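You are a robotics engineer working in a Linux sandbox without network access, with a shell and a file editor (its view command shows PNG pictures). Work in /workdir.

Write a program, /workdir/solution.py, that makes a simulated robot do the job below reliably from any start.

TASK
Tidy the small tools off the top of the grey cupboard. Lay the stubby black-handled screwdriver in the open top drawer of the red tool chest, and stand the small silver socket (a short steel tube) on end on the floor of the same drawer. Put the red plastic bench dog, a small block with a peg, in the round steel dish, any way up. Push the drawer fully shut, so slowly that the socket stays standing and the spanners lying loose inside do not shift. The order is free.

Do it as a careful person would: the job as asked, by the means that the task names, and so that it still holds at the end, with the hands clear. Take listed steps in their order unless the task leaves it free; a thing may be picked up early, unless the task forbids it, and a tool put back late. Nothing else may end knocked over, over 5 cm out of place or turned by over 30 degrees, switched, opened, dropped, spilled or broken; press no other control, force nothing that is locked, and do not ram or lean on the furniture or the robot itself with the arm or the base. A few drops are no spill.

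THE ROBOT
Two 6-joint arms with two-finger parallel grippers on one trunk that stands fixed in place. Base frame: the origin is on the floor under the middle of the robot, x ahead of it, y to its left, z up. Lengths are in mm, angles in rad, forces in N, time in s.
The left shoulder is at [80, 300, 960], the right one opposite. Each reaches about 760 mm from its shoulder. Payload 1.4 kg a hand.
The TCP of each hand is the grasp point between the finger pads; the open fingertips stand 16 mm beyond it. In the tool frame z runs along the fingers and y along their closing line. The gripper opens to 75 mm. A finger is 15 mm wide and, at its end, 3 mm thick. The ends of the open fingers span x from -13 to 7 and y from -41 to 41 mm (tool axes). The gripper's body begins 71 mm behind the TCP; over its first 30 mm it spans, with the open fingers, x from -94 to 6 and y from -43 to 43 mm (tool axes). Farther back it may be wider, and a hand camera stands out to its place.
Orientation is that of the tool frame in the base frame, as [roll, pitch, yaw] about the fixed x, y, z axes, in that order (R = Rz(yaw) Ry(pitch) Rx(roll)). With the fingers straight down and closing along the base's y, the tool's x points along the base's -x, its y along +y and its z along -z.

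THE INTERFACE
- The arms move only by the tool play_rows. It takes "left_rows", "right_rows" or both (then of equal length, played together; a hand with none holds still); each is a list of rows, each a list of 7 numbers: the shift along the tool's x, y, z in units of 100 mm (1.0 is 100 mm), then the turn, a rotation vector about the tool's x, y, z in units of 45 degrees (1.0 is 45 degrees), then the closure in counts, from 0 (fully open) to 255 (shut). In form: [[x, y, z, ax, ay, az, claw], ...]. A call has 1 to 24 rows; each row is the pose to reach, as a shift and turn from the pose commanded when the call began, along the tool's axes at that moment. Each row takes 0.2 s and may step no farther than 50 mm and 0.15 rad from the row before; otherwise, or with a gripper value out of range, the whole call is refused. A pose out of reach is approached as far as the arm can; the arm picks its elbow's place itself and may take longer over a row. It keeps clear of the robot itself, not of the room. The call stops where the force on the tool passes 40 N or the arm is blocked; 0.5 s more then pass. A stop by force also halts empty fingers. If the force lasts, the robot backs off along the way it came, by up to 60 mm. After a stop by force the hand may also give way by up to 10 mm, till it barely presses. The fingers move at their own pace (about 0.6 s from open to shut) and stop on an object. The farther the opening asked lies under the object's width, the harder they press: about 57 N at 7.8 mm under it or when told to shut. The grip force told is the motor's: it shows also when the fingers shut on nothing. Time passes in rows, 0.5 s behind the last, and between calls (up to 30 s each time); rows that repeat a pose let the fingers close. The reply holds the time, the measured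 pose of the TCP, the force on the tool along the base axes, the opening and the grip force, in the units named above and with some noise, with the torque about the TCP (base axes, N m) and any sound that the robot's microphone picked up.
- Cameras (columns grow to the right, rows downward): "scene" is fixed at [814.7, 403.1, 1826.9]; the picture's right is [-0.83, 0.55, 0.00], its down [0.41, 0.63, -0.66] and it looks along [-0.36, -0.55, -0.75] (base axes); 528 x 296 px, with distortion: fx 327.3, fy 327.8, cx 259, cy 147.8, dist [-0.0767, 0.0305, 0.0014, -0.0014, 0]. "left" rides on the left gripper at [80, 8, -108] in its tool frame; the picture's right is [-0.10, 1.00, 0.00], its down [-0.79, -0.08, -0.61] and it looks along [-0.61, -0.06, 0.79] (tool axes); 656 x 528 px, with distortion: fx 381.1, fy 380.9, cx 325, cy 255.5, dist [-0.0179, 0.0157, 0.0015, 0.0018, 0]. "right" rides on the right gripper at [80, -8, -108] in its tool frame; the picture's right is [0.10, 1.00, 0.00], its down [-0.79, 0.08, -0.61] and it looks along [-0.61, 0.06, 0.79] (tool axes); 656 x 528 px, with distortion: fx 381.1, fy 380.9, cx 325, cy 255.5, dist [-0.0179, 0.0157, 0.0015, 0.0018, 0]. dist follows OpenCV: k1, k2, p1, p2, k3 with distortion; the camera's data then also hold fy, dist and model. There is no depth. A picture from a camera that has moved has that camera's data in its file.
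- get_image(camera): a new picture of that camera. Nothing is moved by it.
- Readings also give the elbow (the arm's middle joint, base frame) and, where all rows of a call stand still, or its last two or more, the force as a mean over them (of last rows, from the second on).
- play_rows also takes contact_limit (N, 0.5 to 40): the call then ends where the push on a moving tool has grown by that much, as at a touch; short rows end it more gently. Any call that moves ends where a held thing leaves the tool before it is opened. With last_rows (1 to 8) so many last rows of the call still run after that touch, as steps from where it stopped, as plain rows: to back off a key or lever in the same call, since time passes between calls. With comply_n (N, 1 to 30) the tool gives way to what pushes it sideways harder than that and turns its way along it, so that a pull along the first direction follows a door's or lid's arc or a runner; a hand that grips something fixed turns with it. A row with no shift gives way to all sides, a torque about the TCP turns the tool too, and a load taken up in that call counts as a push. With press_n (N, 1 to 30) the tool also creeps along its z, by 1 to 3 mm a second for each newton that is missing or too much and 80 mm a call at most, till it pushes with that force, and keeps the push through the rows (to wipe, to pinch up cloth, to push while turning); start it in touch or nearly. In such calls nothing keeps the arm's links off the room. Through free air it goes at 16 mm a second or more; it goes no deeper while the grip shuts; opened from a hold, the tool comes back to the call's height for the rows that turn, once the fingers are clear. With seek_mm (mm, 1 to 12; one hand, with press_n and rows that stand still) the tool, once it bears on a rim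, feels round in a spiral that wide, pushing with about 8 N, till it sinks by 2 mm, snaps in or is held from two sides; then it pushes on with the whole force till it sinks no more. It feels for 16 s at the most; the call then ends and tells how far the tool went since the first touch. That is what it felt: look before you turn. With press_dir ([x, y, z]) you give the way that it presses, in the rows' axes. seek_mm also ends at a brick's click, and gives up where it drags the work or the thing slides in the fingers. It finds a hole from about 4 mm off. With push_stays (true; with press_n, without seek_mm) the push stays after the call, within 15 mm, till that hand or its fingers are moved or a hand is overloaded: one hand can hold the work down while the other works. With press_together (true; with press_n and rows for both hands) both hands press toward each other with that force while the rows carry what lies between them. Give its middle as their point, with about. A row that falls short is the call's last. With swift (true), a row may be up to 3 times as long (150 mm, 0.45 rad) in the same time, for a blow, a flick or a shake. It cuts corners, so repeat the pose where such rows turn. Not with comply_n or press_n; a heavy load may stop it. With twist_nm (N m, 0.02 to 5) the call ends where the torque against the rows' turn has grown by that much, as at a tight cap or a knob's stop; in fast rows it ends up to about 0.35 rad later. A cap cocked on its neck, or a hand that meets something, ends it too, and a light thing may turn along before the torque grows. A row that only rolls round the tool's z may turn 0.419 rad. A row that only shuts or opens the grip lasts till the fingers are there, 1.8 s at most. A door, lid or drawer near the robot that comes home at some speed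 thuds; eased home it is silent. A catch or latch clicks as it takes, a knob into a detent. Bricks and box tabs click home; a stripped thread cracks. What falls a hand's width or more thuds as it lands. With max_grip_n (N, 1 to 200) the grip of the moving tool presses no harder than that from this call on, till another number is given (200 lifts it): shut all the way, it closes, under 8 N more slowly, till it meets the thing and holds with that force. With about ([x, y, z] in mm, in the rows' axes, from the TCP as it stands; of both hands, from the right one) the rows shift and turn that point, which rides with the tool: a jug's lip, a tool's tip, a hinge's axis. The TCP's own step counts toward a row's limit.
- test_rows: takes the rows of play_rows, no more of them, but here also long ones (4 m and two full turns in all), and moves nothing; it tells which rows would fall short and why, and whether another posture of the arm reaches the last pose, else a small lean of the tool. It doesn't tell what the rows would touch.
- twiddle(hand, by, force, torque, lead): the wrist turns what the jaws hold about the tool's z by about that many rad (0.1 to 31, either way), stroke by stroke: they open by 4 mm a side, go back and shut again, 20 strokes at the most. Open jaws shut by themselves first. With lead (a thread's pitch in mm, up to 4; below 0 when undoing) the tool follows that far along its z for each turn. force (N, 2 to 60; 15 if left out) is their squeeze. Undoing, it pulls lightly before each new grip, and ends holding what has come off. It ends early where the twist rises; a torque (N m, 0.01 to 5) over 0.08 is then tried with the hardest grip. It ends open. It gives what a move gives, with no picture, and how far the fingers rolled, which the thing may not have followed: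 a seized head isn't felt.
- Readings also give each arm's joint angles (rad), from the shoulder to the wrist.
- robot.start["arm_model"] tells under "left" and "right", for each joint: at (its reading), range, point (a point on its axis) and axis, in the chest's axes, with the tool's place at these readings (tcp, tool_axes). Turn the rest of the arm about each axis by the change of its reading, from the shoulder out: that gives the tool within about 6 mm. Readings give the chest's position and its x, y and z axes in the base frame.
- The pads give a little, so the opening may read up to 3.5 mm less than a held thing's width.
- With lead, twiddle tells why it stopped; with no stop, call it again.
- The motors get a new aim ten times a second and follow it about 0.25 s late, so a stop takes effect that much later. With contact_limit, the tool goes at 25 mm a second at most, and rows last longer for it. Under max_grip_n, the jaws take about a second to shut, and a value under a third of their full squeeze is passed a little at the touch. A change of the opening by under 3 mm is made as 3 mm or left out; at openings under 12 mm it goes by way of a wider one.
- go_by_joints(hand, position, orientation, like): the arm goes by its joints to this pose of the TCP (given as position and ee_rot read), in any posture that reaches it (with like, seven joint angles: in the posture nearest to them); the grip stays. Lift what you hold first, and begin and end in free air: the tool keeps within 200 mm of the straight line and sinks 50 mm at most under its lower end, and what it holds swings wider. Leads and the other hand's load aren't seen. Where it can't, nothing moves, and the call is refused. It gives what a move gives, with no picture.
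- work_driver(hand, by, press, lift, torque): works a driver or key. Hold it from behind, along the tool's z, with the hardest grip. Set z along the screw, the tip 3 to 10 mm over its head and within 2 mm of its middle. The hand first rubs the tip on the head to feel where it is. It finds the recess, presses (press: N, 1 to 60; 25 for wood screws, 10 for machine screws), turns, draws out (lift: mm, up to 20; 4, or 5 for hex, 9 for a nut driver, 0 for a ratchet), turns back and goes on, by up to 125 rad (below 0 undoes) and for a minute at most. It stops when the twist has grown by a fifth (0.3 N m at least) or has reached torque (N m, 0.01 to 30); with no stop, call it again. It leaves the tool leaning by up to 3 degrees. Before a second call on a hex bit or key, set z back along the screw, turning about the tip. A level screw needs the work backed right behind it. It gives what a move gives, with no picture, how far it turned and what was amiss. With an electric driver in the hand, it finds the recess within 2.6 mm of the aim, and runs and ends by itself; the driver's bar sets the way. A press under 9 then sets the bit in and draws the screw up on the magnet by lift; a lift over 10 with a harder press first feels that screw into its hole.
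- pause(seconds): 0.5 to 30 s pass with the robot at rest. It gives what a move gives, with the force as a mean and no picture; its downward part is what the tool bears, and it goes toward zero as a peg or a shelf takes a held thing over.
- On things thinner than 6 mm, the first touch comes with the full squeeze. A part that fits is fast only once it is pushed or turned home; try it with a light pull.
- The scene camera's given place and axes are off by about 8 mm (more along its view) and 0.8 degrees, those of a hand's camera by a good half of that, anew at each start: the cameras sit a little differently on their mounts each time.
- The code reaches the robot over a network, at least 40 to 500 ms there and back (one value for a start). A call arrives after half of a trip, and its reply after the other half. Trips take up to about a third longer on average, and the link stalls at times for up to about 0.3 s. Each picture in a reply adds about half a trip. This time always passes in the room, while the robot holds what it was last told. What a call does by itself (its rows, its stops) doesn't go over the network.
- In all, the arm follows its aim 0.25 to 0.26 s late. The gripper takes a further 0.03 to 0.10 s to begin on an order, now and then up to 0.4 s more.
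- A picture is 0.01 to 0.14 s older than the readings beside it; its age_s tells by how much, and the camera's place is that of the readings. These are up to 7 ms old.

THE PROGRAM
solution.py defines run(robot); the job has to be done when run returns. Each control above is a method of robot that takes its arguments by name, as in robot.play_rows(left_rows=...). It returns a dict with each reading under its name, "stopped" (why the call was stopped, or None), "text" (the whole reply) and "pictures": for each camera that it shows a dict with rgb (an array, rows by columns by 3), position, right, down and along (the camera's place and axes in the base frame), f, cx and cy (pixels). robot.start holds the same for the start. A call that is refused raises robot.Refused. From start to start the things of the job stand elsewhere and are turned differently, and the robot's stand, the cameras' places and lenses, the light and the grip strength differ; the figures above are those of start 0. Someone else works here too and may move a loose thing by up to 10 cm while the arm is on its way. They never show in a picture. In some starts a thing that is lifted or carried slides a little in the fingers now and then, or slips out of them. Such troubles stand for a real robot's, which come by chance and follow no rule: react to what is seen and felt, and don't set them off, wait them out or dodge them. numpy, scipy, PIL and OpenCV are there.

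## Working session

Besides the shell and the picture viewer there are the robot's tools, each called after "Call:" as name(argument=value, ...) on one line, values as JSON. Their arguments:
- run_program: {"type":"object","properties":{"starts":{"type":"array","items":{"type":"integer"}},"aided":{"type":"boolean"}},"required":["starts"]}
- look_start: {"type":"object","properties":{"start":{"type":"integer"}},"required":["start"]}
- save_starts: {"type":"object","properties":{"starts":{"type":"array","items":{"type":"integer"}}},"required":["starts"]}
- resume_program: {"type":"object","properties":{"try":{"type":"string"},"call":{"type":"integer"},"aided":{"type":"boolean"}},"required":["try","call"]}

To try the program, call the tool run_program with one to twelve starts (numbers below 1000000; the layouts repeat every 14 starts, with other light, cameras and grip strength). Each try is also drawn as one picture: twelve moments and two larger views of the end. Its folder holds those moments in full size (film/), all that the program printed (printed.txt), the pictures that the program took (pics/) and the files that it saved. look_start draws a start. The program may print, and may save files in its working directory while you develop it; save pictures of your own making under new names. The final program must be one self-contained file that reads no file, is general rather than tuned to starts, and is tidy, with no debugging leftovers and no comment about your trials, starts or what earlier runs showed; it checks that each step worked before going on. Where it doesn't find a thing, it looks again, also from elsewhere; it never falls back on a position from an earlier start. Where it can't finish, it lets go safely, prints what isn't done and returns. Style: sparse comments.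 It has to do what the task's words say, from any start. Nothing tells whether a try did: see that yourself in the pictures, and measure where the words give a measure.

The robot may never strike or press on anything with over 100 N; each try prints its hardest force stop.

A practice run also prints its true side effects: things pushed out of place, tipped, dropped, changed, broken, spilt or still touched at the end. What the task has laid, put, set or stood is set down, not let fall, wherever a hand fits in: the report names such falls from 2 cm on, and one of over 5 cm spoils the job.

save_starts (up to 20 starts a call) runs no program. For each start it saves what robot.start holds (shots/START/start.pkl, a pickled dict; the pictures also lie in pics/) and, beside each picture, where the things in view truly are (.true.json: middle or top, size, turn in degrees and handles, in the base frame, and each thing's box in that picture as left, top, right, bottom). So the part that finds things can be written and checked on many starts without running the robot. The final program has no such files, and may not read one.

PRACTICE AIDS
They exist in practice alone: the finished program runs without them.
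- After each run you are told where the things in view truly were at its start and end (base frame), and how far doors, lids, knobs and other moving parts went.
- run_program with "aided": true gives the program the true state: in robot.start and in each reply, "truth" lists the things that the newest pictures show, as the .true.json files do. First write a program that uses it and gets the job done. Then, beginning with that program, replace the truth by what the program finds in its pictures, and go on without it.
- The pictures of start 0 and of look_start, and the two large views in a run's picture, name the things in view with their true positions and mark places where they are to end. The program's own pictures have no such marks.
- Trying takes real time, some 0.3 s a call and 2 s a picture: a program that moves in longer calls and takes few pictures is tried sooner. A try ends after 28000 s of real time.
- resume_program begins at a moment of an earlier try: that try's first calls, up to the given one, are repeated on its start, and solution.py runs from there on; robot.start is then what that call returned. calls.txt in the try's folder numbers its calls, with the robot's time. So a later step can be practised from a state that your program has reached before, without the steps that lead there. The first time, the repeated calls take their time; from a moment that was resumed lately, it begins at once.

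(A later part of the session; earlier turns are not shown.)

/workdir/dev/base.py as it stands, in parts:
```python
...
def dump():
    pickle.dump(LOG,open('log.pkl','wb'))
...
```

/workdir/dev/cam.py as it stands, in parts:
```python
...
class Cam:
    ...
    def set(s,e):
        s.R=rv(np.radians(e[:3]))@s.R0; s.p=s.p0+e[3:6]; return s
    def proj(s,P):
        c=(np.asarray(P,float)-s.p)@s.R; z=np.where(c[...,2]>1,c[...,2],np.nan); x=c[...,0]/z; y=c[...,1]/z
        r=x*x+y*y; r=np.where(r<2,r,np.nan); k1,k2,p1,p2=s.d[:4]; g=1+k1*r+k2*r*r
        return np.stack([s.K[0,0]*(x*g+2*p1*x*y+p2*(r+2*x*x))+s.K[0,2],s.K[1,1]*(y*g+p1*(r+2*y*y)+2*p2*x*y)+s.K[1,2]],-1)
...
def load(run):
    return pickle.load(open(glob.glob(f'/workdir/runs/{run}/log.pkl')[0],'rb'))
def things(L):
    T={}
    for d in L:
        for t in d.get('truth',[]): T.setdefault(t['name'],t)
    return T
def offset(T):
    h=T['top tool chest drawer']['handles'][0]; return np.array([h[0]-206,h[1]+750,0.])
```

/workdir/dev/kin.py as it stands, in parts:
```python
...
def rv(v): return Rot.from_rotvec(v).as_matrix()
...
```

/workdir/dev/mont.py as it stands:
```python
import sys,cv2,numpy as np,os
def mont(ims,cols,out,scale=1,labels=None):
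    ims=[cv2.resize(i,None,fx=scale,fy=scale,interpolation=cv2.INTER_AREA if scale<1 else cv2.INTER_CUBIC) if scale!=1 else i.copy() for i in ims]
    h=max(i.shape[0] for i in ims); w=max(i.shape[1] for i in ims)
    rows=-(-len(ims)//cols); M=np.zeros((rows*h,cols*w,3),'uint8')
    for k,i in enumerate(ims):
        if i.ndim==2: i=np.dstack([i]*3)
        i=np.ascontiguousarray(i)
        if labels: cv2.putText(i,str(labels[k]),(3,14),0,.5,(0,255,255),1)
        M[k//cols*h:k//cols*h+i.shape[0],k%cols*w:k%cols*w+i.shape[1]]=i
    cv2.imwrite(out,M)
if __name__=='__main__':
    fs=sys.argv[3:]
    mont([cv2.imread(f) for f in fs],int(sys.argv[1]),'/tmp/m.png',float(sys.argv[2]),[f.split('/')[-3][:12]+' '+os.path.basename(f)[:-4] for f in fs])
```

```bash
cd /workdir/dev; cat > /tmp/t.py <<'E'
import sys; sys.path.insert(0,'/workdir/dev')
from cam import *
def draw(c,im,a,b,col=(0,255,0)):
    P=np.linspace(a,b,60); uv=c.proj(P); uv=uv[np.isfinite(uv).all(1)]
    if len(uv)>1: cv2.polylines(im,[np.int32(uv*16)],False,col,1,cv2.LINE_AA,4)
def rect(x0,x1,y0,y1,z): 
    p=[(x0,y0,z),(x1,y0,z),(x1,y1,z),(x0,y1,z)]; return list(zip(p,p[1:]+p[:1]))
E=rect(498,950,-350,390,900)+rect(500,960,-1090,-410,968)+rect(258,660,-1050,-450,852)+[((498,-350,900),(498,-350,0)),((498,20,880),(498,20,0)),((500,-410,968),(500,-410,100)),((206,-450,912),(206,-1050,912))]
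ims=[]
for run in ('003_start3','003_start12'):
    L=load(run); T=things(L); o=offset(T)
    P=[d for d in L if d['tag']=='look' and 'right' in d['pictures']]
    for d in [P[i] for i in (0,2,4,6)]:
        c=Cam(d['pictures']['right']); im=c.rgb[...,::-1].copy()
        for a,b in E: draw(c,im,np.array(a)+o,np.array(b)+o)
        for t in T.values():
            if 'centre' in t:
                uv=c.proj(t['centre'])
                if np.isfinite(uv).all(): cv2.circle(im,np.int32(uv),3,(0,255,255),-1)
        ims.append(im)
mont(ims[:3]+ims[4:7],3,'/tmp/m.png',1)
E
python3 /tmp/t.py
```

```text
(no output)
```

View /tmp/m.png

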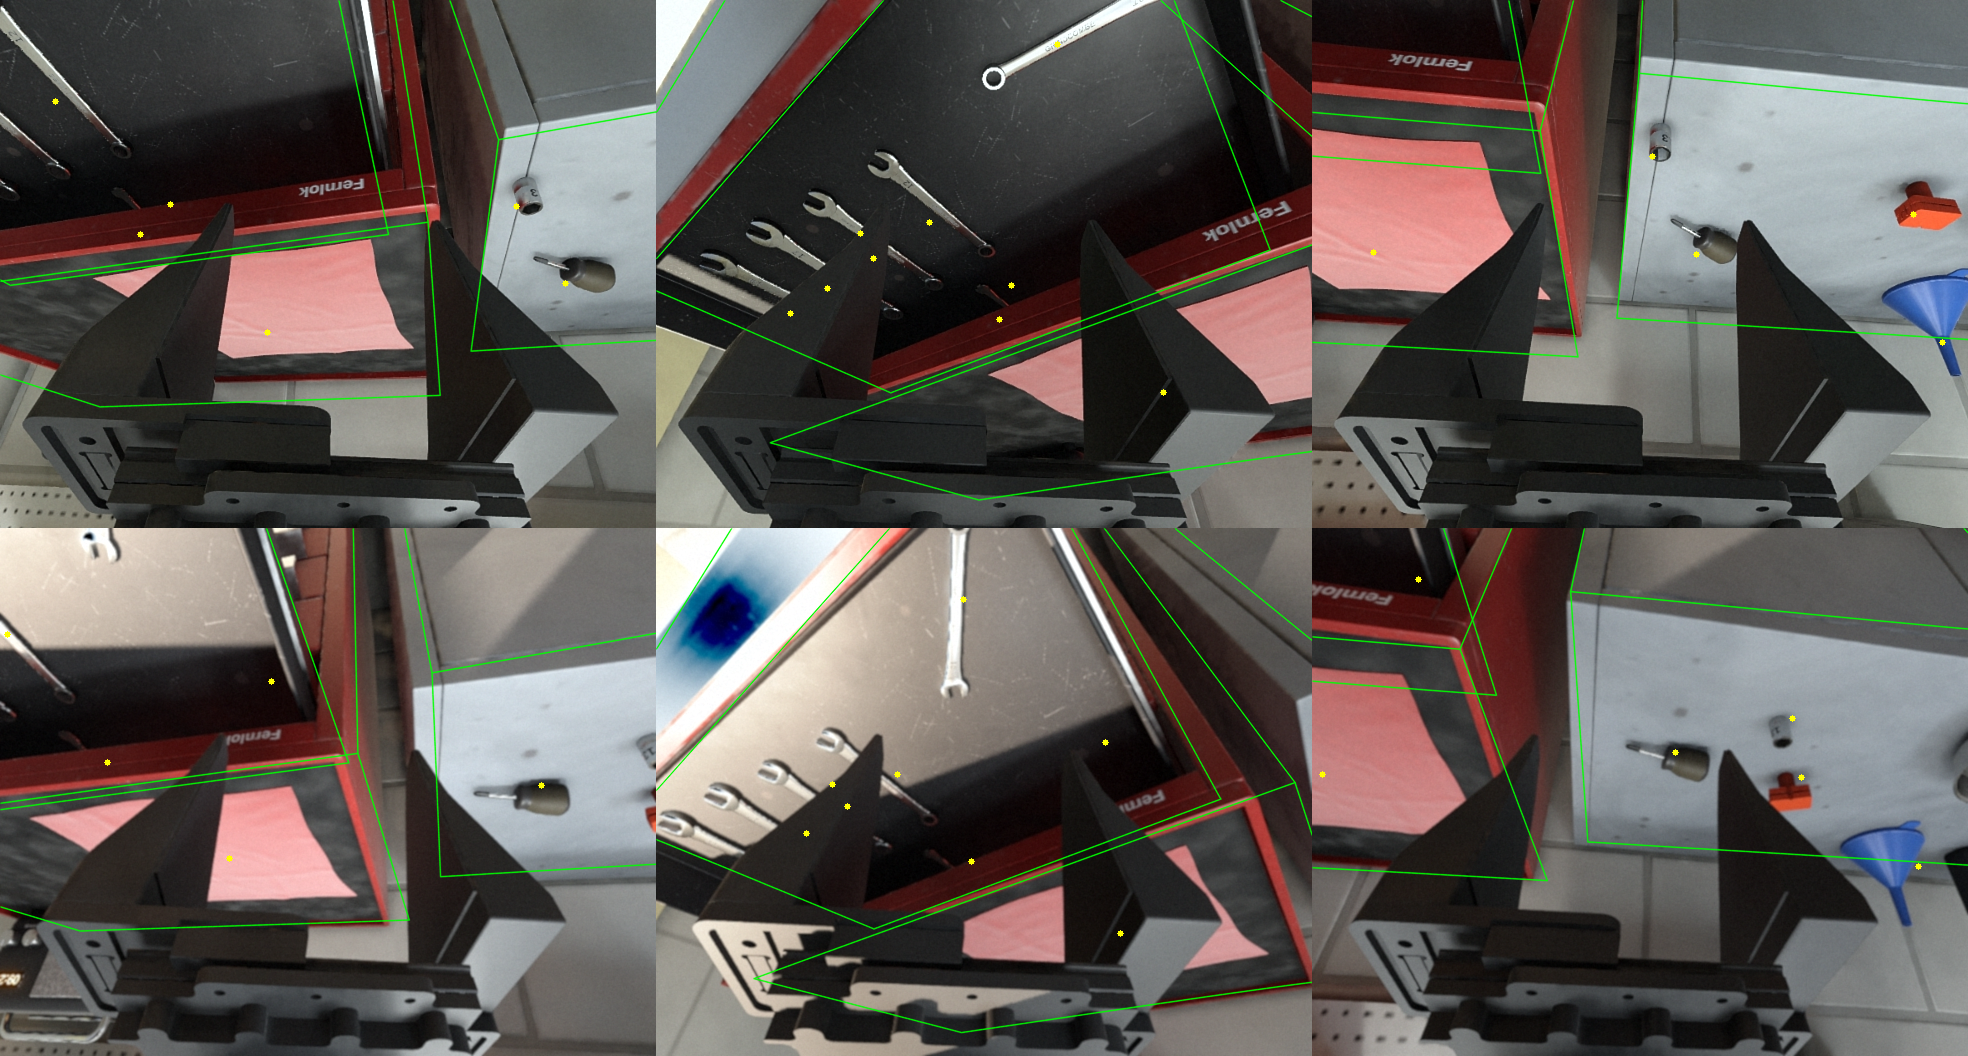

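```bash
cd /workdir/dev; cat >> cam.py <<'E'
def hand_mask(shape=(528,656),grow=14):
    m=np.zeros(shape,'uint8')
    cv2.fillPoly(m,[np.int32([(228,200),(240,205),(222,395),(420,395),(405,225),(440,215),(490,290),(590,370),(620,410),(530,528),(90,528),(20,410),(90,330),(195,250)])],1)
    return cv2.dilate(m,np.ones((2*grow+1,)*2,'uint8'))>0
HM=hand_mask()
def segments(c,minlen=25):
    g=c.rgb.astype('f4'); out=[]
    for im in (np.sqrt(g.mean(2)/255)*255,):
        im=cv2.undistort(im,c.K,c.d)
        L=cv2.createLineSegmentDetector(cv2.LSD_REFINE_STD,.8,.6,1.0).detect(np.uint8(im))[0]
        if L is not None: out.append(L.reshape(-1,2,2))
    S=np.concatenate(out); ln=np.linalg.norm(S[:,0]-S[:,1],axis=1); mid=np.int32(S.mean(1))
    ok=(ln>minlen)&~HM[mid[:,1].clip(0,527),mid[:,0].clip(0,655)]&(mid.min(1)>5)&(mid[:,0]<650)
    return S[ok],ln[ok]
def manhattan(c):
    S,ln=segments(c)
    r=np.concatenate([S,np.ones((len(S),2,1))],2)@np.linalg.inv(c.K).T
    n=np.cross(r[:,0],r[:,1]); n/=np.linalg.norm(n,axis=1)[:,None]; n=n@c.R0.T
    w=np.zeros(3); sig=(.3/ln*40/ln**.5*.2+.002)
    for sc in (.06,.04,.03,.02,.012,.008,.005,.003,.002,.001,0,0):
        m=n@rv(w).T; k=np.abs(m).argmin(1); e=m[np.arange(len(m)),k]
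        J=np.cross(m,np.eye(3)[k]); s2=sig**2+sc**2
        W=np.minimum(ln,150)/60/s2/(1+e*e/s2/2)**2
        H=J.T@(J*W[:,None])+np.eye(3)/.08**2
        w=w-np.linalg.solve(H,J.T@(W*e)+w/.08**2)
    return np.degrees(w),np.degrees(np.sqrt(np.diag(np.linalg.inv(H)))),(np.abs(e)<2*sig).sum()
E
cat > /tmp/t.py <<'E'
import sys; sys.path.insert(0,'/workdir/dev')
from cam import *
np.set_printoptions(suppress=True,linewidth=200)
for run in ('003_start3','003_start12','003_start0'):
    L=load(run); print(run)
    for d in L:
        if d['tag']=='look' and 'right' in d['pictures']:
            c=Cam(d['pictures']['right']); w,s,n=manhattan(c)
            Rt=Rot.from_euler('xyz',d['prev']['right_ee_rot']).as_matrix()
            print(np.round(d['prev']['right_joint angles'],1)[[0,1,3,4,5,6]],'tool',(w@Rt).round(1),'sd',s.max().round(1),n)
E
python3 /tmp/t.py
```

```text
003_start3
[-0.3  0.   1.5  1.3  1.6  0. ] tool [ 0.1 -2.8 -0.3] sd 0.2 63
[-0.8  0.2  1.5  1.4  1.6  0. ] tool [-0.2 -2.7 -0.6] sd 0.2 49
[-0.8  0.1  1.4  1.4  1.6  0. ] tool [-0.3 -2.6 -0.5] sd 0.1 49
[-0.4  0.1  1.5  1.4  1.6  0.3] tool [-0.7 -2.8 -0.2] sd 0.2 61
[-0.   0.2  1.2  1.4  1.6  0. ] tool [ 0.1 -2.1 -0.2] sd 0.6 54
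[0.  0.2 1.  1.4 1.6 0. ] tool [ 0.4 -2.7 -0.1] sd 0.2 46
[0.3 0.2 1.  1.4 1.6 0. ] tool [ 0.4 -2.8 -0.2] sd 0.2 46
[0.6 0.2 1.  1.4 1.6 0. ] tool [ 0.6 -3.  -0.4] sd 0.1 54
[0.3 0.4 1.  1.3 1.5 0.8] tool [-1.6 -2.6 -0.6] sd 0.2 47
[ 0.4  0.4  1.   1.3  1.6 -0.8] tool [ 2.1 -1.4 -0.2] sd 0.2 20
[ 0.2  0.7  0.7  1.4  1.6 -0. ] tool [ 0.3 -2.8 -0.5] sd 0.1 30
[ 0.   0.4  1.1  1.4  1.6 -0. ] tool [ 0.3 -2.8 -0.5] sd 0.3 53
[ 0.   0.6  0.9  1.5  1.6 -0. ] tool [ 0.3 -2.7 -0.3] sd 0.2 37
[ 0.   0.7  0.8  1.5  1.6 -0. ] tool [ 0.3 -2.7 -0.4] sd 0.1 39
[0.2 0.8 0.6 1.2 1.6 0. ] tool [ 0.4 -2.6 -0.3] sd 0.1 39
[0.2 0.9 0.6 1.  1.6 0. ] tool [ 0.6 -2.3 -0.2] sd 0.2 30
[0.2 0.9 0.6 0.9 1.6 0. ] tool [ 0.5 -2.5 -0.2] sd 0.2 25
[0.5 0.7 0.6 1.4 1.6 0. ] tool [ 0.7 -2.8 -0.4] sd 0.2 38
[0.5 0.8 0.6 1.2 1.6 0. ] tool [ 0.6 -2.3 -0.3] sd 0.2 34
[0.5 0.8 0.7 1.1 1.6 0. ] tool [-2.3 -3.7 -3.7] sd 0.4 35
003_start12
[-0.3  0.   1.5  1.3  1.6  0. ] tool [-0.3  1.  -2.8] sd 0.1 48
[-0.8  0.1  1.5  1.4  1.6  0. ] tool [-0.9  1.1 -3. ] sd 0.3 56
[-0.8  0.1  1.4  1.4  1.6 -0. ] tool [-0.7  1.4 -2.9] sd 0.1 61
[-0.4  0.1  1.5  1.4  1.6  0.3] tool [ 0.4  1.8 -2.7] sd 0.1 59
[-0.   0.2  1.2  1.4  1.6  0. ] tool [-0.1  0.9 -2.6] sd 0.2 36
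[0.  0.2 1.  1.4 1.6 0. ] tool [ 0.1  1.2 -2.6] sd 0.2 31
[ 0.3  0.2  1.   1.4  1.6 -0. ] tool [ 0.7  1.5 -2.7] sd 0.2 32
[0.6 0.2 1.  1.4 1.6 0. ] tool [ 0.7  1.7 -2.9] sd 0.1 50
[0.3 0.4 1.  1.3 1.5 0.8] tool [ 0.8  0.6 -3.1] sd 0.1 28
[ 0.4  0.4  1.   1.3  1.6 -0.8] tool [-0.1  1.5 -2.9] sd 0.3 23
[ 0.2  0.7  0.8  1.4  1.6 -0. ] tool [ 0.2  1.5 -2.9] sd 0.2 17
[ 0.3  0.6  0.9  1.4  1.6 -0. ] tool [ 0.5  1.5 -2.8] sd 0.1 22
[ 0.3  0.7  0.7  1.4  1.6 -0. ] tool [ 0.3  1.1 -2.9] sd 0.3 22
[ 0.3  0.8  0.7  1.3  1.6 -0. ] tool [ 0.1  1.1 -2.7] sd 0.2 15
[ 0.1  0.7  0.7  1.4  1.6 -0. ] tool [ 0.4  1.2 -3.1] sd 0.2 24
[0.1 0.8 0.7 1.2 1.6 0. ] tool [ 0.2  1.2 -3.1] sd 0.2 22
[0.1 0.9 0.6 1.2 1.6 0. ] tool [ 0.1  1.4 -2.9] sd 0.4 17
[0.3 0.7 0.6 1.2 1.6 0. ] tool [-0.5 -1.3 -4. ] sd 0.4 23
[0.3 0.8 0.6 1.1 1.6 0. ] tool [ 0.7  0.3 -3. ] sd 0.5 13
[0.3 0.9 0.7 0.9 1.6 0. ] tool [-0.   1.4 -3.3] sd 0.7 17
003_start0
[-0.3  0.   1.5  1.3  1.6 -0. ] tool [ 1.8  2.2 -1.3] sd 0.2 55
[-0.8  0.1  1.5  1.4  1.6 -0. ] tool [ 2.6  2.4 -1.7] sd 0.3 56
[-0.8  0.1  1.4  1.4  1.6 -0. ] tool [ 1.7  2.  -1.6] sd 0.2 58
[-0.4  0.1  1.5  1.4  1.6  0.3] tool [ 2.2  1.3 -1.3] sd 0.1 76
[-0.   0.2  1.2  1.4  1.6  0. ] tool [ 1.8  1.5 -1.3] sd 0.1 46
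[0.  0.2 1.  1.4 1.6 0. ] tool [ 1.7  1.5 -1.2] sd 0.3 45
[0.3 0.2 1.  1.4 1.6 0. ] tool [ 2.2  1.8 -1.3] sd 0.1 49
[0.6 0.2 1.  1.4 1.6 0. ] tool [ 2.2  1.8 -1.3] sd 0.1 40
[0.3 0.4 1.  1.3 1.5 0.8] tool [ 2.5  0.1 -1.6] sd 0.1 40
[ 0.4  0.4  1.1  1.3  1.6 -0.8] tool [ 0.5  1.6 -1.4] sd 0.3 19
[ 0.2  0.7  0.8  1.4  1.6 -0. ] tool [ 1.9  1.8 -1.6] sd 0.2 28
[0.1 0.4 1.  1.5 1.6 0. ] tool [ 2.   1.6 -1.6] sd 0.1 44
[ 0.1  0.6  0.9  1.5  1.6 -0. ] tool [ 2.   1.7 -1.6] sd 0.1 41
[ 0.1  0.7  0.8  1.4  1.6 -0. ] tool [ 1.9  1.7 -1.7] sd 0.1 31
[0.1 0.7 0.7 1.2 1.6 0. ] tool [ 1.7  1.6 -1.2] sd 0.2 30
[0.1 0.8 0.7 1.1 1.6 0. ] tool [ 1.6  1.7 -1.2] sd 0.2 30
[0.1 0.9 0.6 1.  1.6 0. ] tool [ 1.7  1.8 -1.3] sd 0.1 26
[0.2 0.5 1.  1.5 1.6 0. ] tool [ 2.   1.6 -1.3] sd 0.1 27
[ 0.2  0.6  0.9  1.4  1.6 -0. ] tool [ 2.1  1.6 -1.4] sd 0.1 20
[ 0.2  0.8  0.8  1.4  1.6 -0. ] tool [ 1.8  1.5 -1.4] sd 0.3 18
```

```bash
cd /workdir/dev; cat > /tmp/t.py <<'E'
import sys; sys.path.insert(0,'/workdir/dev')
from cam import *
out={'socket':[], 'screwdriver':[], 'dog':[]}
for run in ('003_start3','003_start12','003_start0','003_start6'):
    L=load(run); T=things(L)
    C=[Cam(d['pictures']['right']) for d in L if d['tag']=='look' and 'right' in d['pictures']]
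    for c in C: c.set(np.r_[manhattan(c)[0],0,0,0])
    for key,name,half in (('socket','thirteen millimetre socket',32),('screwdriver','stubby screwdriver',62),('dog','bench dog',45)):
        P=np.array(T[name]['centre']); cand=[]
        for c in C:
            uv=c.proj(P)
            if np.isfinite(uv).all() and 40<uv[0]<616 and 30<uv[1]<400 and not HM[int(uv[1]),int(uv[0])]: cand.append((np.linalg.norm(P-c.p),c,uv))
        cand.sort(key=lambda t:t[0])
        for dist,c,uv in (cand[0],cand[2],cand[-1]):
            h=half*381/dist; s=130/h
            out[key].append(cv2.warpAffine(c.rgb[...,::-1],np.array([[-s,0,130+s*uv[0]],[0,-s,130+s*uv[1]]]),(260,260),flags=cv2.INTER_CUBIC))
mont(out['socket']+out['screwdriver']+out['dog'],6,'/tmp/m.png')
E
python3 /tmp/t.py
```

```text
(no output)
```

View /tmp/m.png

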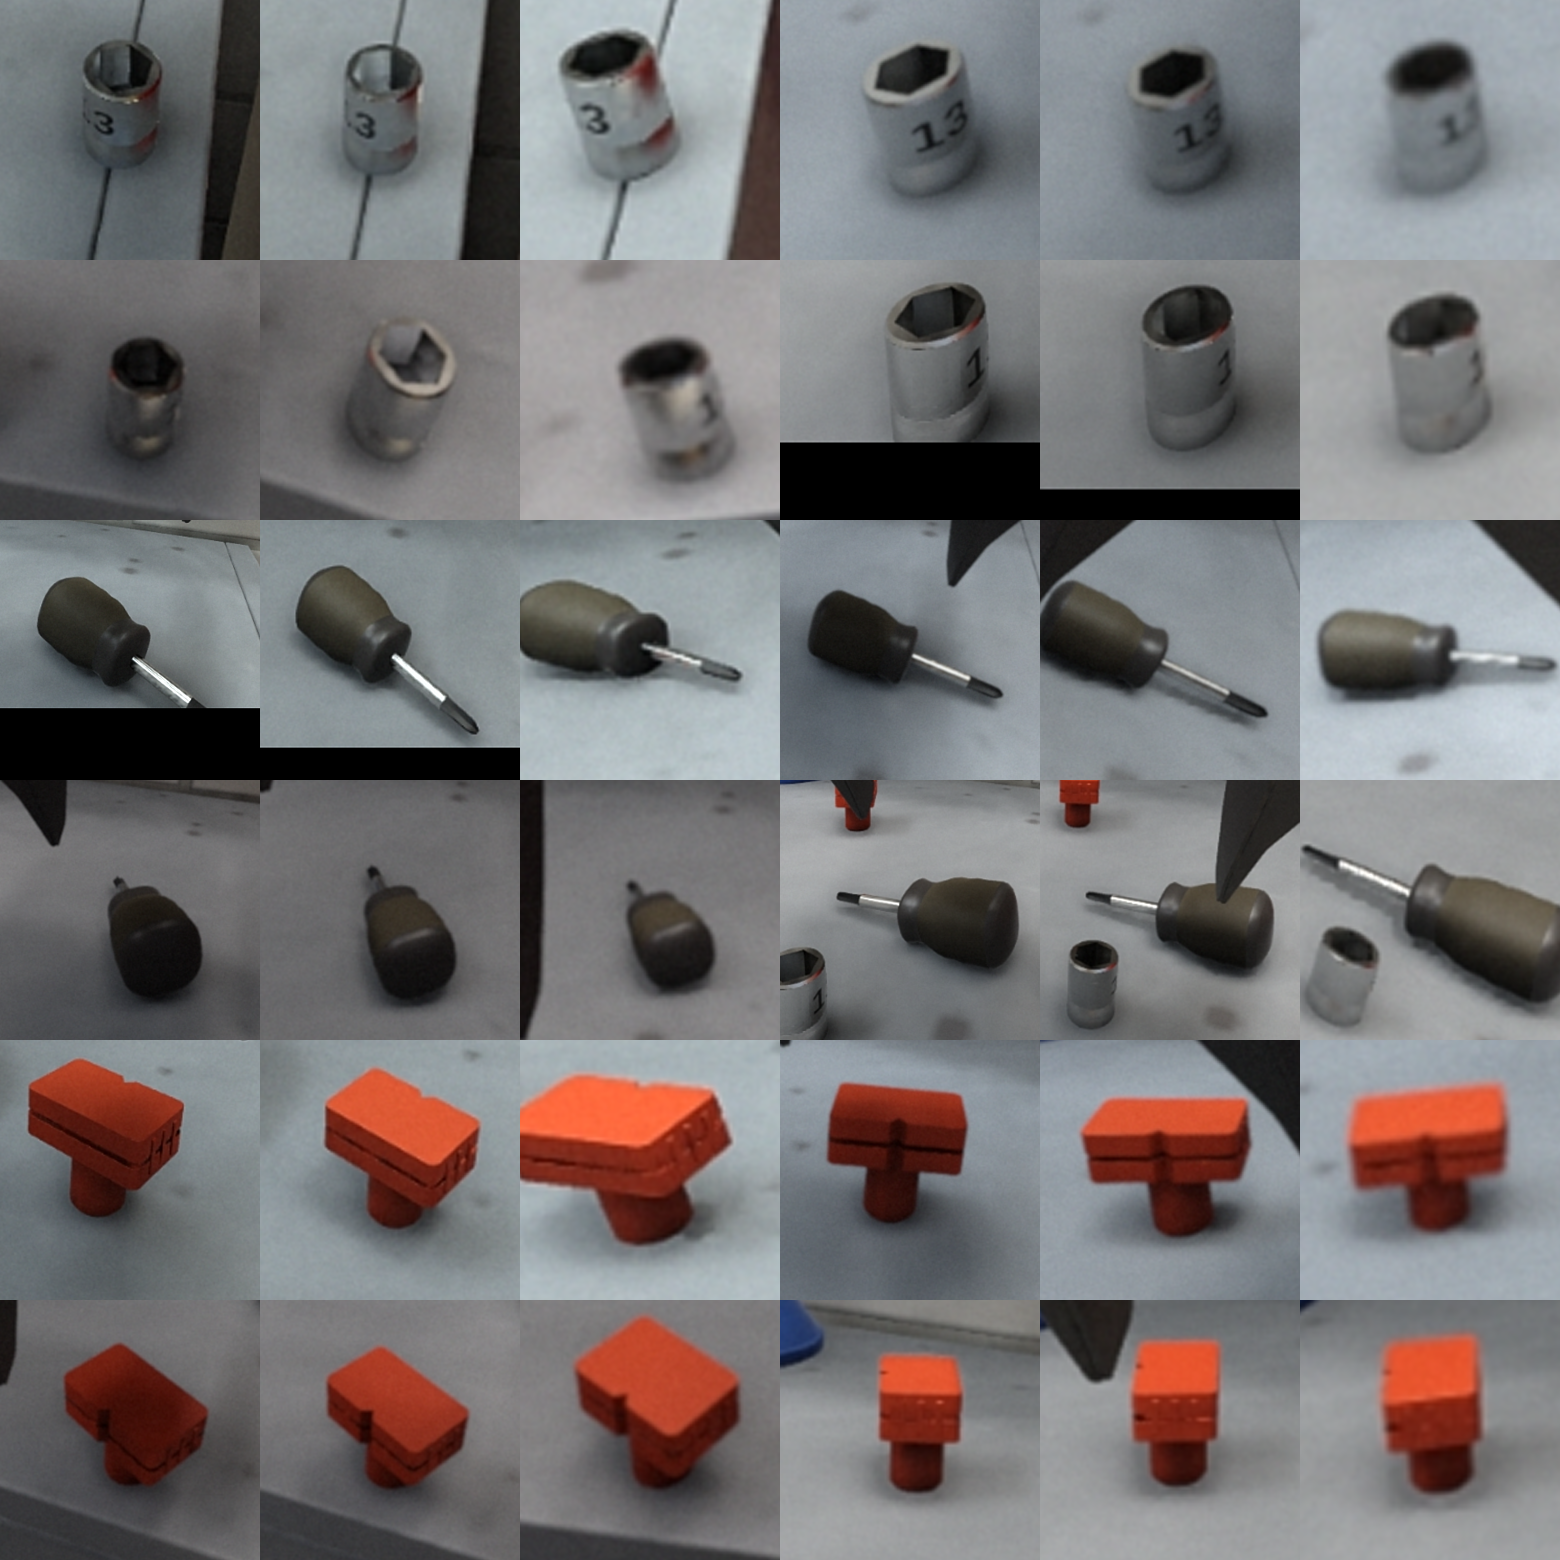

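```bash
cd /workdir/dev; cat > lines.py <<'E'
from cam import *
np.set_printoptions(suppress=True,linewidth=200,precision=2)
def seg_rays(c):
    S,ln=segments(c,18)
    r=np.concatenate([S,np.ones((len(S),2,1))],2)@np.linalg.inv(c.K).T
    g=cv2.GaussianBlur(cv2.undistort(c.rgb,c.K,c.d).astype('f4').mean(2),(0,0),.7)
    return r/np.linalg.norm(r,axis=2,keepdims=True),ln
def dogmask(rgb):
    f=rgb.astype('f4')+4
    return ((f[...,0]-f[...,1])/(f[...,0]+f[...,1])>.33)&(f[...,1]>1.1*f[...,2])
def dogpts(P,yaw):
    h=np.array([[x,y,z] for x in(-21.5,21.5) for y in(-13,13) for z in (22,41)],float)
    a=np.linspace(0,6.28,16,endpoint=False); p=np.array([[9.5*np.cos(t),9.5*np.sin(t),z] for t in a for z in (0,22)])
    R=rv([0,0,np.radians(yaw)]); o=np.array([P[0],P[1],900])
    return h@R.T+o,p@R.T+o
def gather(runs):
    D=[]
    for k,run in enumerate(runs):
        L=load(run); T=things(L); o=offset(T)
        for d in L:
            if d['tag']=='look' and 'right' in d['pictures']:
                c=Cam(d['pictures']['right']); w,s,n=manhattan(c); c.set(np.r_[w,0,0,0])
                r,ln=seg_rays(c)
                D.append(dict(k=k,c=c,w=w,sd=s.max(),r=r,ln=ln,o=o,T=T,q=np.array(d['prev']['right_joint angles'])[[0,1,3,4,5,6]],tcp=np.array(d['prev']['right_position']),Rt=Rot.from_euler('xyz',d['prev']['right_ee_rot']).as_matrix(),cp=d['cp']))
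    return D
E
cat > /tmp/t.py <<'E'
import sys; sys.path.insert(0,'/workdir/dev')
from lines import *
from scipy.optimize import least_squares
runs=('003_start3','003_start12','003_start0','003_start6')
D=gather(runs)
for k in range(4):
    obs=[]
    for d in D:
        if d['k']!=k or d['sd']>.35: continue
        c=d['c']; t=d['T']['bench dog']; parts=dogpts(t['centre'],t['yaw']); uv=c.proj(np.concatenate(parts))
        if not np.isfinite(uv).all() or uv.min()<15 or uv[:,0].max()>640 or uv[:,1].max()>500 or HM[np.int32(uv[:,1]),np.int32(uv[:,0])].any(): continue
        n,lab,st,cen=cv2.connectedComponentsWithStats(np.uint8(dogmask(c.rgb)))
        j=np.argmin(np.linalg.norm(cen-uv.mean(0),axis=1)+1e3*(st[:,4]<150))
        m=np.zeros((528*4,656*4),'uint8')
        for p in parts: cv2.fillConvexPoly(m,cv2.convexHull(np.int32(c.proj(p)*4+2)),1)
        ys,xs=np.nonzero(m); cm=np.array([xs.mean()-1.5,ys.mean()-1.5])/4
        obs.append((d,cen[j]-cm+c.proj(t['centre']),np.array(t['centre'])))
    def f(e):
        return np.concatenate([d['c'].set(np.r_[d['w'],d['Rt']@e]).proj(P)-uv for d,uv,P in obs]+[e/30])
    s=least_squares(f,np.zeros(3),loss='soft_l1'); print(runs[k],len(obs),s.x,np.abs(s.fun[:-3]).mean())
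    for d in D:
        if d['k']==k: d['t']=d['Rt']@s.x; d['c'].set(np.r_[d['w'],d['t']])
pickle.dump(D,open('/tmp/D.pkl','wb'))
E
python3 /tmp/t.py
cat > plotrays.py <<'E'
from lines import *
D=pickle.load(open('/tmp/D.pkl','rb'))
ims=[]
for ax,(a,b),(a0,a1),(b0,b1) in ((1,(0,2),(160,620),(760,1000)),(0,(1,2),(-560,-100),(760,1000)),(2,(0,1),(160,620),(-500,-260))):
    S=3.5; acc=np.zeros((int((b1-b0)*S),int((a1-a0)*S)),'f4')
    for d in D:
        if d['sd']>.35: continue
        c=d['c']; r=d['r']@c.R.T; n=np.cross(r[:,0],r[:,1]); n/=np.linalg.norm(n,axis=1)[:,None]
        m=np.zeros(acc.shape,'uint8')
        for ri,ni,l in zip(r,n,d['ln']):
            if abs(ni[ax])<.3/l+.004:
                v=ri.mean(0); p=c.p-d['o']; q=p+v*2000
                f=lambda p:(int((p[a]-a0)*S),int((b1-p[b])*S))
                cv2.line(m,f(p),f(q),255,1,cv2.LINE_AA)
        acc+=m/255
    im=np.dstack([np.uint8(np.clip(cv2.GaussianBlur(acc,(0,0),1)*30,0,255))]*3)
    for x in range(a0,a1,20): cv2.putText(im,str(x),(int((x-a0)*S),12),0,.4,(0,255,255)); cv2.line(im,(int((x-a0)*S),0),(int((x-a0)*S),2000),(0,70,0))
    for y in range(b0,b1,20): cv2.putText(im,str(y),(0,int((b1-y)*S)),0,.4,(0,255,255)); cv2.line(im,(0,int((b1-y)*S)),(2000,int((b1-y)*S)),(0,70,0))
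    ims.append(im)
mont(ims[:2],1,'/tmp/m.png'); cv2.imwrite('/tmp/m2.png',ims[2])
E
python3 plotrays.py
```

```text
003_start3 7 [0.98 1.7  5.32] 1.8767084950525839
003_start12 6 [ 3.34 -3.65 -6.76] 2.0764997943931127
003_start0 6 [ 2.79  0.79 -7.33] 1.0051451005558907
003_start6 7 [ 2.5   1.85 -0.4 ] 2.1423949560422892
```

View /tmp/m.png

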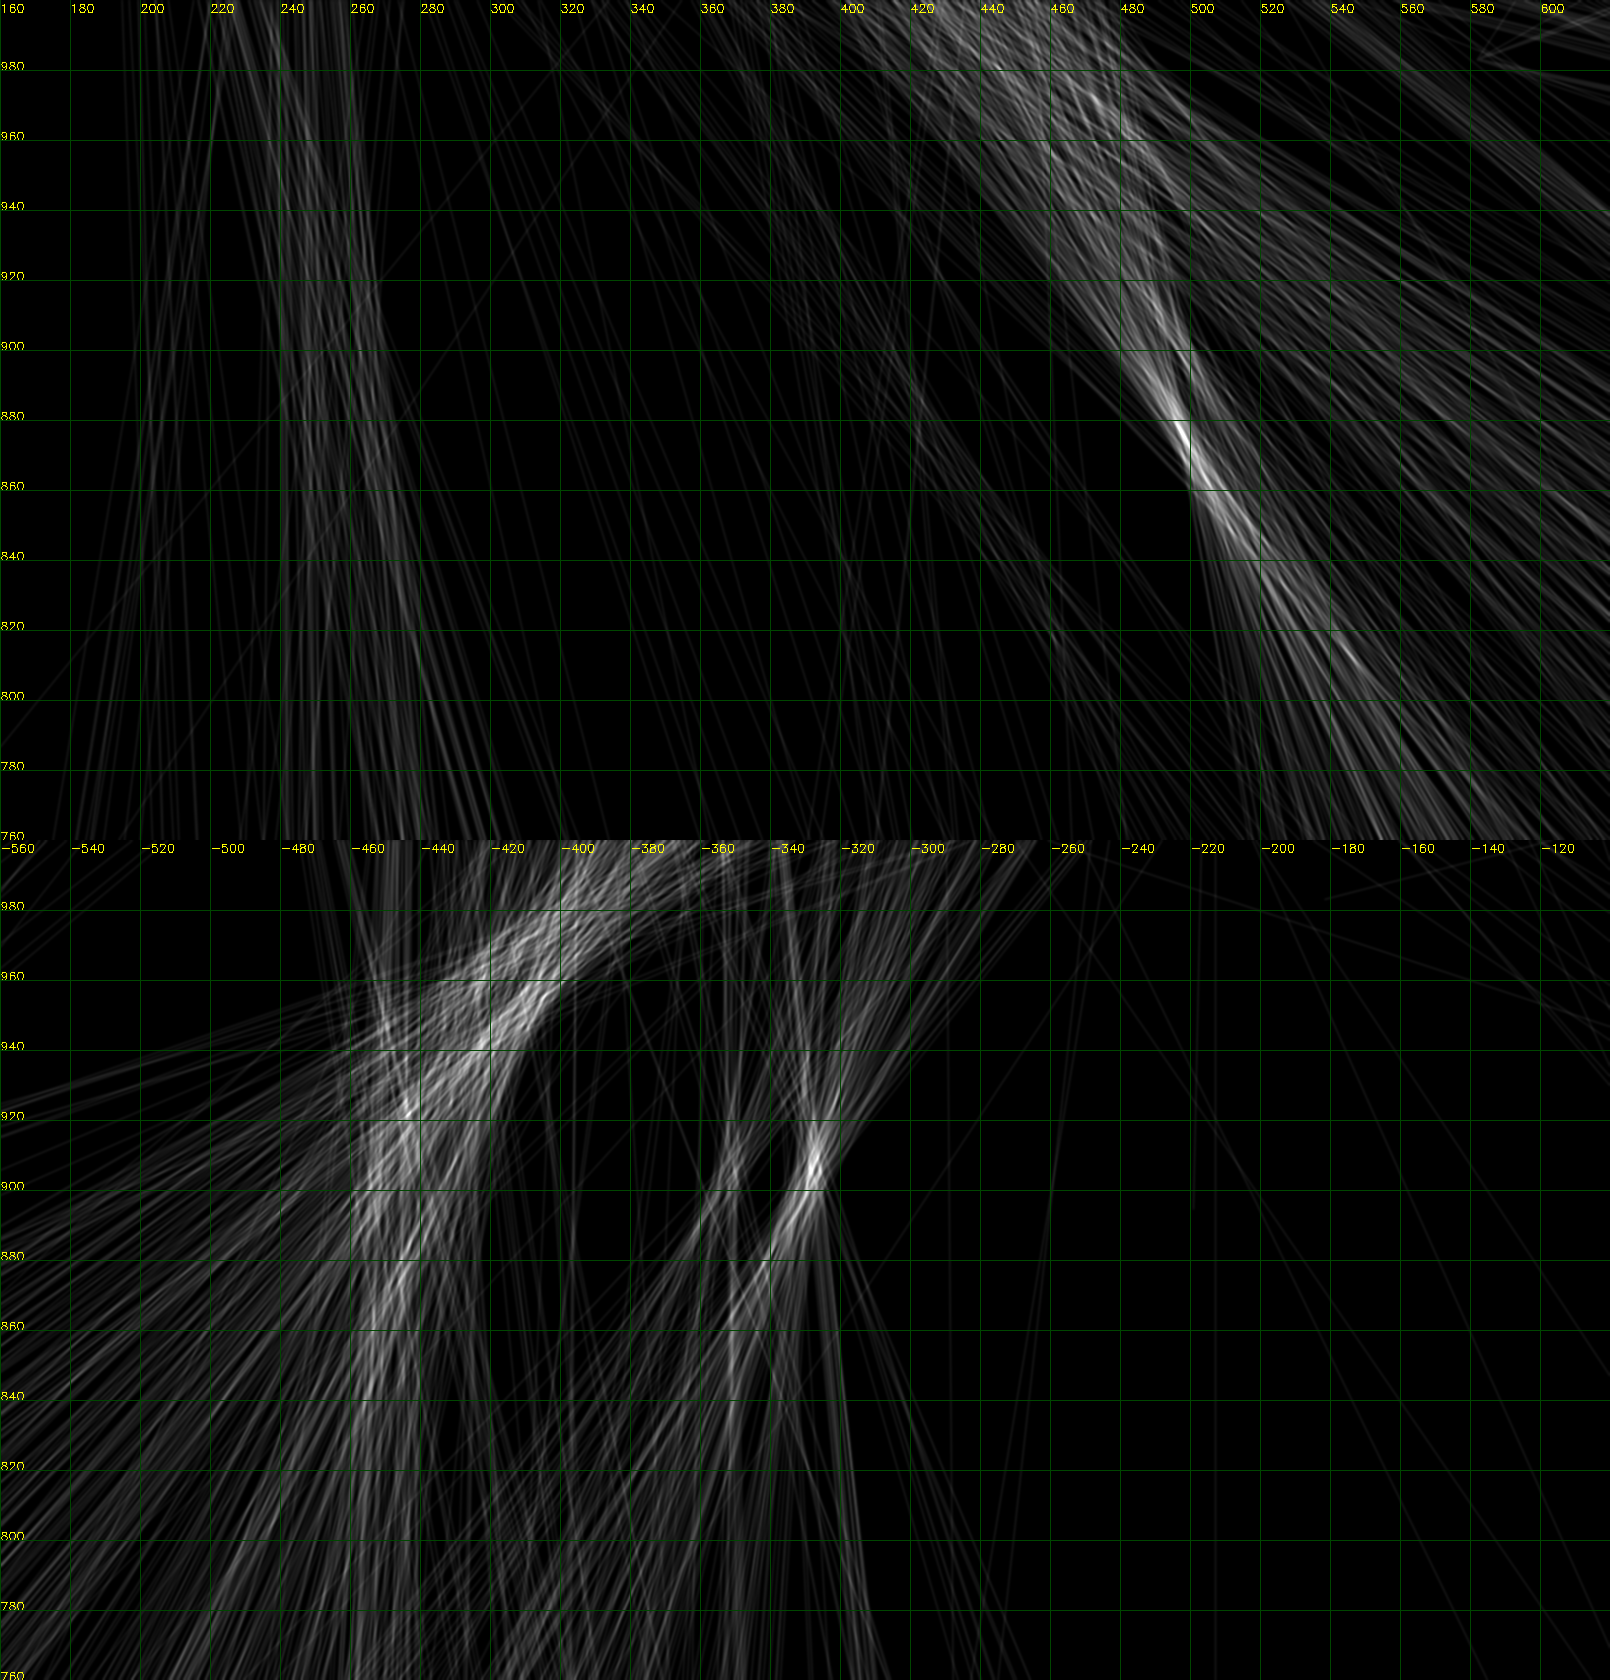

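```bash
cd /workdir/dev; cat > ba.py <<'E'
from lines import *
import scipy.sparse as sp, scipy.sparse.linalg as spl
OTH={0:(1,2),1:(0,2),2:(0,1)}
# name: axis, the two other coordinates (numbers are fixed, names are free), extent
def ba(D,M,V,tols=(6,4,3,2,2,1.5,1.5),st=3.,sr=.3,verbose=True):
    names=list(V); n=len(D); K=max(d['k'] for d in D)+1
    for d in D: d.setdefault('e',np.r_[d['w'],d['t']])
    for tol in tols:
        N=6*n+6*K+len(names); H=np.zeros((N,N)); g=np.zeros(N); stat={m:[] for m in M}
        for i,d in enumerate(D):
            c=d['c'].set(d['e']); r=d['r']@c.R.T; p=c.p-d['o']; best=np.full(len(r),1e9); info=[None]*len(r)
            for m,(ax,u,v,lo,hi) in M.items():
                P=np.zeros(3); a,b=OTH[ax]; P[a]=V.get(u,u); P[b]=V.get(v,v); E=np.eye(3)[ax]
                w=P-p; w[ax]=0; dist=np.linalg.norm(w); nn=np.cross(w,E)/dist
                res=r@nn*381; along=r@w/dist; s=p[ax]+r[...,ax]*dist/np.where(along>0,along,np.nan)
                ok=(s.min(1)>lo-10)&(s.max(1)<hi+10)&(np.abs(res).max(1)<tol)&(np.abs(res[:,0]-res[:,1])<.6+.02*d['ln'])
                for j in np.nonzero(ok&(np.abs(res).max(1)<best))[0]: best[j]=np.abs(res[j]).max(); info[j]=(m,nn,res[j],along[j]/dist,(u,a),(v,b))
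            d['n']=0
            for j,inf in enumerate(info):
                if inf is None: continue
                m,nn,res,inv,ua,vb=inf; stat[m].append(res.mean()); d['n']+=d['ln'][j]
                for e in (0,1):
                    idx=list(range(6*i,6*i+6)); J=list(np.cross(r[j,e],nn)*381*np.pi/180)+list(nn*inv[e]*381)
                    for nm,a in (ua,vb):
                        if nm in V: idx.append(6*n+6*K+names.index(nm)); J.append(-nn[a]*inv[e]*381)
                    J=np.array(J); W=min(d['ln'][j],120)/60/.25/(1+(res[e]/tol*2)**2)
                    H[np.ix_(idx,idx)]+=W*np.outer(J,J); g[idx]+=W*J*res[e]
            d['H']=H[6*i:6*i+6,6*i:6*i+6].copy()
            B=np.kron(np.eye(2),d['Rt'].T); W=np.diag([1/sr**2]*3+[1/st**2]*3)
            if abs(d['q'][5])>.2: W=W/16
            idx=list(range(6*i,6*i+6))+list(range(6*n+6*d['k'],6*n+6*d['k']+6)); J=np.c_[B,-np.eye(6)]
            H[np.ix_(idx,idx)]+=J.T@W@J; g[idx]+=J.T@W@B@d['e']
            for P,uv in d.get('pts',[]):
                r0=c.proj(P)-uv; J=np.array([(c.set(d['e']+.01*v).proj(P)-uv-r0)/.01 for v in np.eye(6)]).T; c.set(d['e'])
                W=1/(1+r0@r0/4); H[6*i:6*i+6,6*i:6*i+6]+=W*J.T@J; g[6*i:6*i+6]+=W*J.T@r0
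        H+=np.diag([0]*(6*n)+[1e-4]*(6*K)+[.02]*len(names))
        x=-np.linalg.solve(H,g)
        for i,d in enumerate(D): d['e']=d['e']+x[6*i:6*i+6]; d['c'].set(d['e'])
        for j,nm in enumerate(names): V[nm]+=x[6*n+6*K+j]
    if verbose:
        print({k:round(v,1) for k,v in V.items()}); print({m:(len(v),round(float(np.mean(v)),1),round(float(np.std(v)),1)) for m,v in stat.items() if v})
def dogobs(D):
    for d in D:
        c=d['c']; t=d['T']['bench dog']; parts=dogpts(t['centre'],t['yaw']); uv=c.proj(np.concatenate(parts))
        if not np.isfinite(uv).all() or uv.min()<15 or uv[:,0].max()>640 or uv[:,1].max()>500 or HM[np.int32(uv[:,1]),np.int32(uv[:,0])].any(): continue
        n,lab,st,cen=cv2.connectedComponentsWithStats(np.uint8(dogmask(c.rgb)))
        j=np.argmin(np.linalg.norm(cen-uv.mean(0),axis=1)+1e3*(st[:,4]<150))
        m=np.zeros((528*4,656*4),'uint8')
        for p in parts: cv2.fillConvexPoly(m,cv2.convexHull(np.int32(c.proj(p)*4+2)),1)
        ys,xs=np.nonzero(m); cm=np.array([xs.mean()-1.5,ys.mean()-1.5])/4
        d['pts']=[(np.array(t['centre']),cen[j]-cm+c.proj(t['centre']))]
E
cat > /tmp/t.py <<'E'
import sys; sys.path.insert(0,'/workdir/dev')
from ba import *
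D=pickle.load(open('/tmp/D.pkl','rb'))
for k in range(4):
    w=np.median([d['w']@d['Rt'] for d in D if d['k']==k],0)
    for d in D:
        if d['k']==k and abs(d['q'][5])<.2: d['w']=d['Rt']@w; d['c'].set(np.r_[d['w'],d['t']])
dogobs(D)
V=dict(cx=498.,cy=-350.,sy=-328.,bx=950.,dz=878.,gy=20.,g2=-329.)
M=dict(front=(1,'cx',900,-350,390),right=(0,'cy',900,498,950),seam=(0,'sy',900,498,950),back=(1,'bx',900,-350,390),door=(1,'cx','dz',-330,370),corner=(2,'cx','cy',50,900),gap=(2,'cx','gy',50,880),gap2=(2,'cx','g2',50,900))
ba(D,M,V,tols=(9,7,6,4,3,3,2,2,2))
for d in D:
    sd=np.sqrt(np.diag(np.linalg.inv(d['H']+1e-6*np.eye(6))))
    if sd[3:].max()<4: print(d['k'],d['q'].round(1),d['e'][:3]@d['Rt'],d['e'][3:],sd[3:].max().round(1),int(d['n']))
    d['sd']=.1 if d['n']>400 else 1
pickle.dump(D,open('/tmp/D.pkl','wb'))
E
python3 /tmp/t.py; python3 plotrays.py
```

```text
{'cx': np.float64(496.7), 'cy': np.float64(-355.2), 'sy': np.float64(-332.2), 'bx': np.float64(954.9), 'dz': np.float64(872.9), 'gy': np.float64(21.1), 'g2': np.float64(-331.6)}
{'front': (80, -0.0, 0.3), 'right': (72, -0.0, 0.2), 'seam': (101, 0.3, 1.0), 'back': (195, -0.0, 0.4), 'door': (152, -0.0, 0.8), 'corner': (51, 0.1, 0.4), 'gap': (60, -0.2, 0.9), 'gap2': (43, -0.1, 0.9)}
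0 [-0.3  0.   1.5  1.3  1.6  0. ] [ 0.15 -2.9  -0.1 ] [-10.25  -6.31   0.08] 2.9 876
0 [-0.4  0.1  1.5  1.4  1.6  0.3] [-0.01 -2.23 -0.45] [-2.1  -6.68 -3.73] 3.3 1061
0 [-0.   0.2  1.2  1.4  1.6  0. ] [ 0.48 -2.23 -0.19] [-0.63 -2.55 -1.92] 3.0 1261
0 [0.3 0.2 1.  1.4 1.6 0. ] [ 0.53 -3.21 -0.42] [-5.72 -1.73  0.52] 1.8 1059
0 [0.3 0.4 1.  1.3 1.5 0.8] [-1.75 -2.81 -0.89] [ 2.87 -3.09 -6.29] 3.3 1084
0 [ 0.   0.4  1.1  1.4  1.6 -0. ] [ 0.53 -2.12 -0.49] [-1.11 -1.78 -2.31] 1.3 1561
0 [ 0.   0.6  0.9  1.5  1.6 -0. ] [ 0.45 -2.19 -0.42] [-4.07 -3.39 -0.45] 1.5 1634
0 [ 0.   0.7  0.8  1.5  1.6 -0. ] [ 0.57 -1.87 -0.43] [-3.08 -2.68 -1.67] 1.1 1721
0 [0.5 0.7 0.6 1.4 1.6 0. ] [ 0.53 -1.91 -0.28] [ 0.36  1.6  -1.77] 3.8 908
1 [-0.   0.2  1.2  1.4  1.6  0. ] [-0.    0.73 -2.68] [-11.79  -3.36   9.06] 1.0 1292
1 [ 0.3  0.2  1.   1.4  1.6 -0. ] [ 0.17  0.59 -2.85] [-9.06 -9.64  2.8 ] 1.9 1059
1 [0.3 0.4 1.  1.3 1.5 0.8] [ 0.84  0.46 -3.1 ] [-12.91   4.47  10.28] 1.2 1347
1 [ 0.2  0.7  0.8  1.4  1.6 -0. ] [-0.02  0.92 -3.17] [-8.87 -3.97  9.6 ] 3.7 820
1 [ 0.3  0.6  0.9  1.4  1.6 -0. ] [ 0.12  0.95 -2.9 ] [-7.49 -6.05 10.13] 1.1 1657
1 [ 0.3  0.7  0.7  1.4  1.6 -0. ] [ 0.27  0.71 -2.96] [-7.23 -6.06  7.88] 1.4 1335
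1 [ 0.3  0.8  0.7  1.3  1.6 -0. ] [ 0.32  0.82 -2.94] [-7.37 -5.99  7.77] 1.9 745
2 [-0.   0.2  1.2  1.4  1.6  0. ] [ 1.82  1.33 -1.33] [-7.97  0.99  6.76] 0.8 1679
2 [0.3 0.2 1.  1.4 1.6 0. ] [ 2.29  2.48 -1.08] [-1.65  0.85  6.37] 1.3 1597
2 [0.3 0.4 1.  1.3 1.5 0.8] [ 2.46  0.06 -1.58] [-8.79  7.52  7.54] 1.4 1506
2 [ 0.4  0.4  1.1  1.3  1.6 -0.8] [ 0.52  2.6  -1.34] [-0.22 11.75  1.07] 3.2 892
2 [ 0.2  0.7  0.8  1.4  1.6 -0. ] [ 1.55  1.33 -1.64] [-7.45  0.36  6.48] 1.4 1808
2 [0.1 0.4 1.  1.5 1.6 0. ] [ 1.82  1.68 -1.6 ] [-5.    2.46  8.36] 0.9 1403
2 [ 0.1  0.6  0.9  1.5  1.6 -0. ] [ 1.9   1.57 -1.57] [-4.93  3.11  8.55] 0.7 1373
2 [ 0.1  0.7  0.8  1.4  1.6 -0. ] [ 1.88  1.6  -1.58] [-5.07  3.34  8.14] 0.8 1209
2 [0.2 0.5 1.  1.5 1.6 0. ] [ 1.88  1.69 -1.33] [-5.7  -0.18  9.09] 0.9 1482
2 [ 0.2  0.6  0.9  1.4  1.6 -0. ] [ 2.18  1.63 -1.27] [-3.6   0.4   5.77] 0.9 1511
2 [ 0.2  0.8  0.8  1.4  1.6 -0. ] [ 2.21  1.79 -1.23] [-3.62  0.75  5.96] 1.9 1622
3 [-0.3  0.   1.5  1.3  1.6  0. ] [ 1.02 -1.88  0.89] [-3.6  -0.57  2.92] 3.0 1094
3 [-0.4  0.1  1.5  1.4  1.6  0.3] [ 0.06 -2.54  1.05] [-15.44  -4.18   6.32] 3.9 878
3 [-0.   0.2  1.2  1.4  1.6  0. ] [ 1.07 -1.91  1.11] [-3.1   0.1   1.41] 3.3 1207
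3 [0.3 0.2 1.  1.4 1.6 0. ] [ 0.99 -1.55  1.01] [-3.7   0.66  4.2 ] 1.3 1398
3 [0.3 0.4 1.  1.3 1.5 0.8] [-0.63 -2.31  0.74] [-14.04   6.21   7.28] 1.2 1467
3 [ 0.2  0.7  0.7  1.4  1.6 -0. ] [ 1.01 -1.7   0.87] [-4.95 -0.32 -0.19] 3.1 1258
3 [ 0.3  0.6  0.7  1.4  1.6 -0. ] [ 1.18 -1.48  1.17] [-4.32 -0.51  1.28] 1.0 1675
3 [ 0.3  0.8  0.6  1.3  1.6 -0. ] [ 0.98 -2.46  0.93] [-9.6  -1.03  2.65] 1.3 1129
3 [ 0.3  0.8  0.7  1.2  1.6 -0. ] [ 1.21 -1.55  1.28] [-6.06 -3.05 -0.83] 2.8 1082
```

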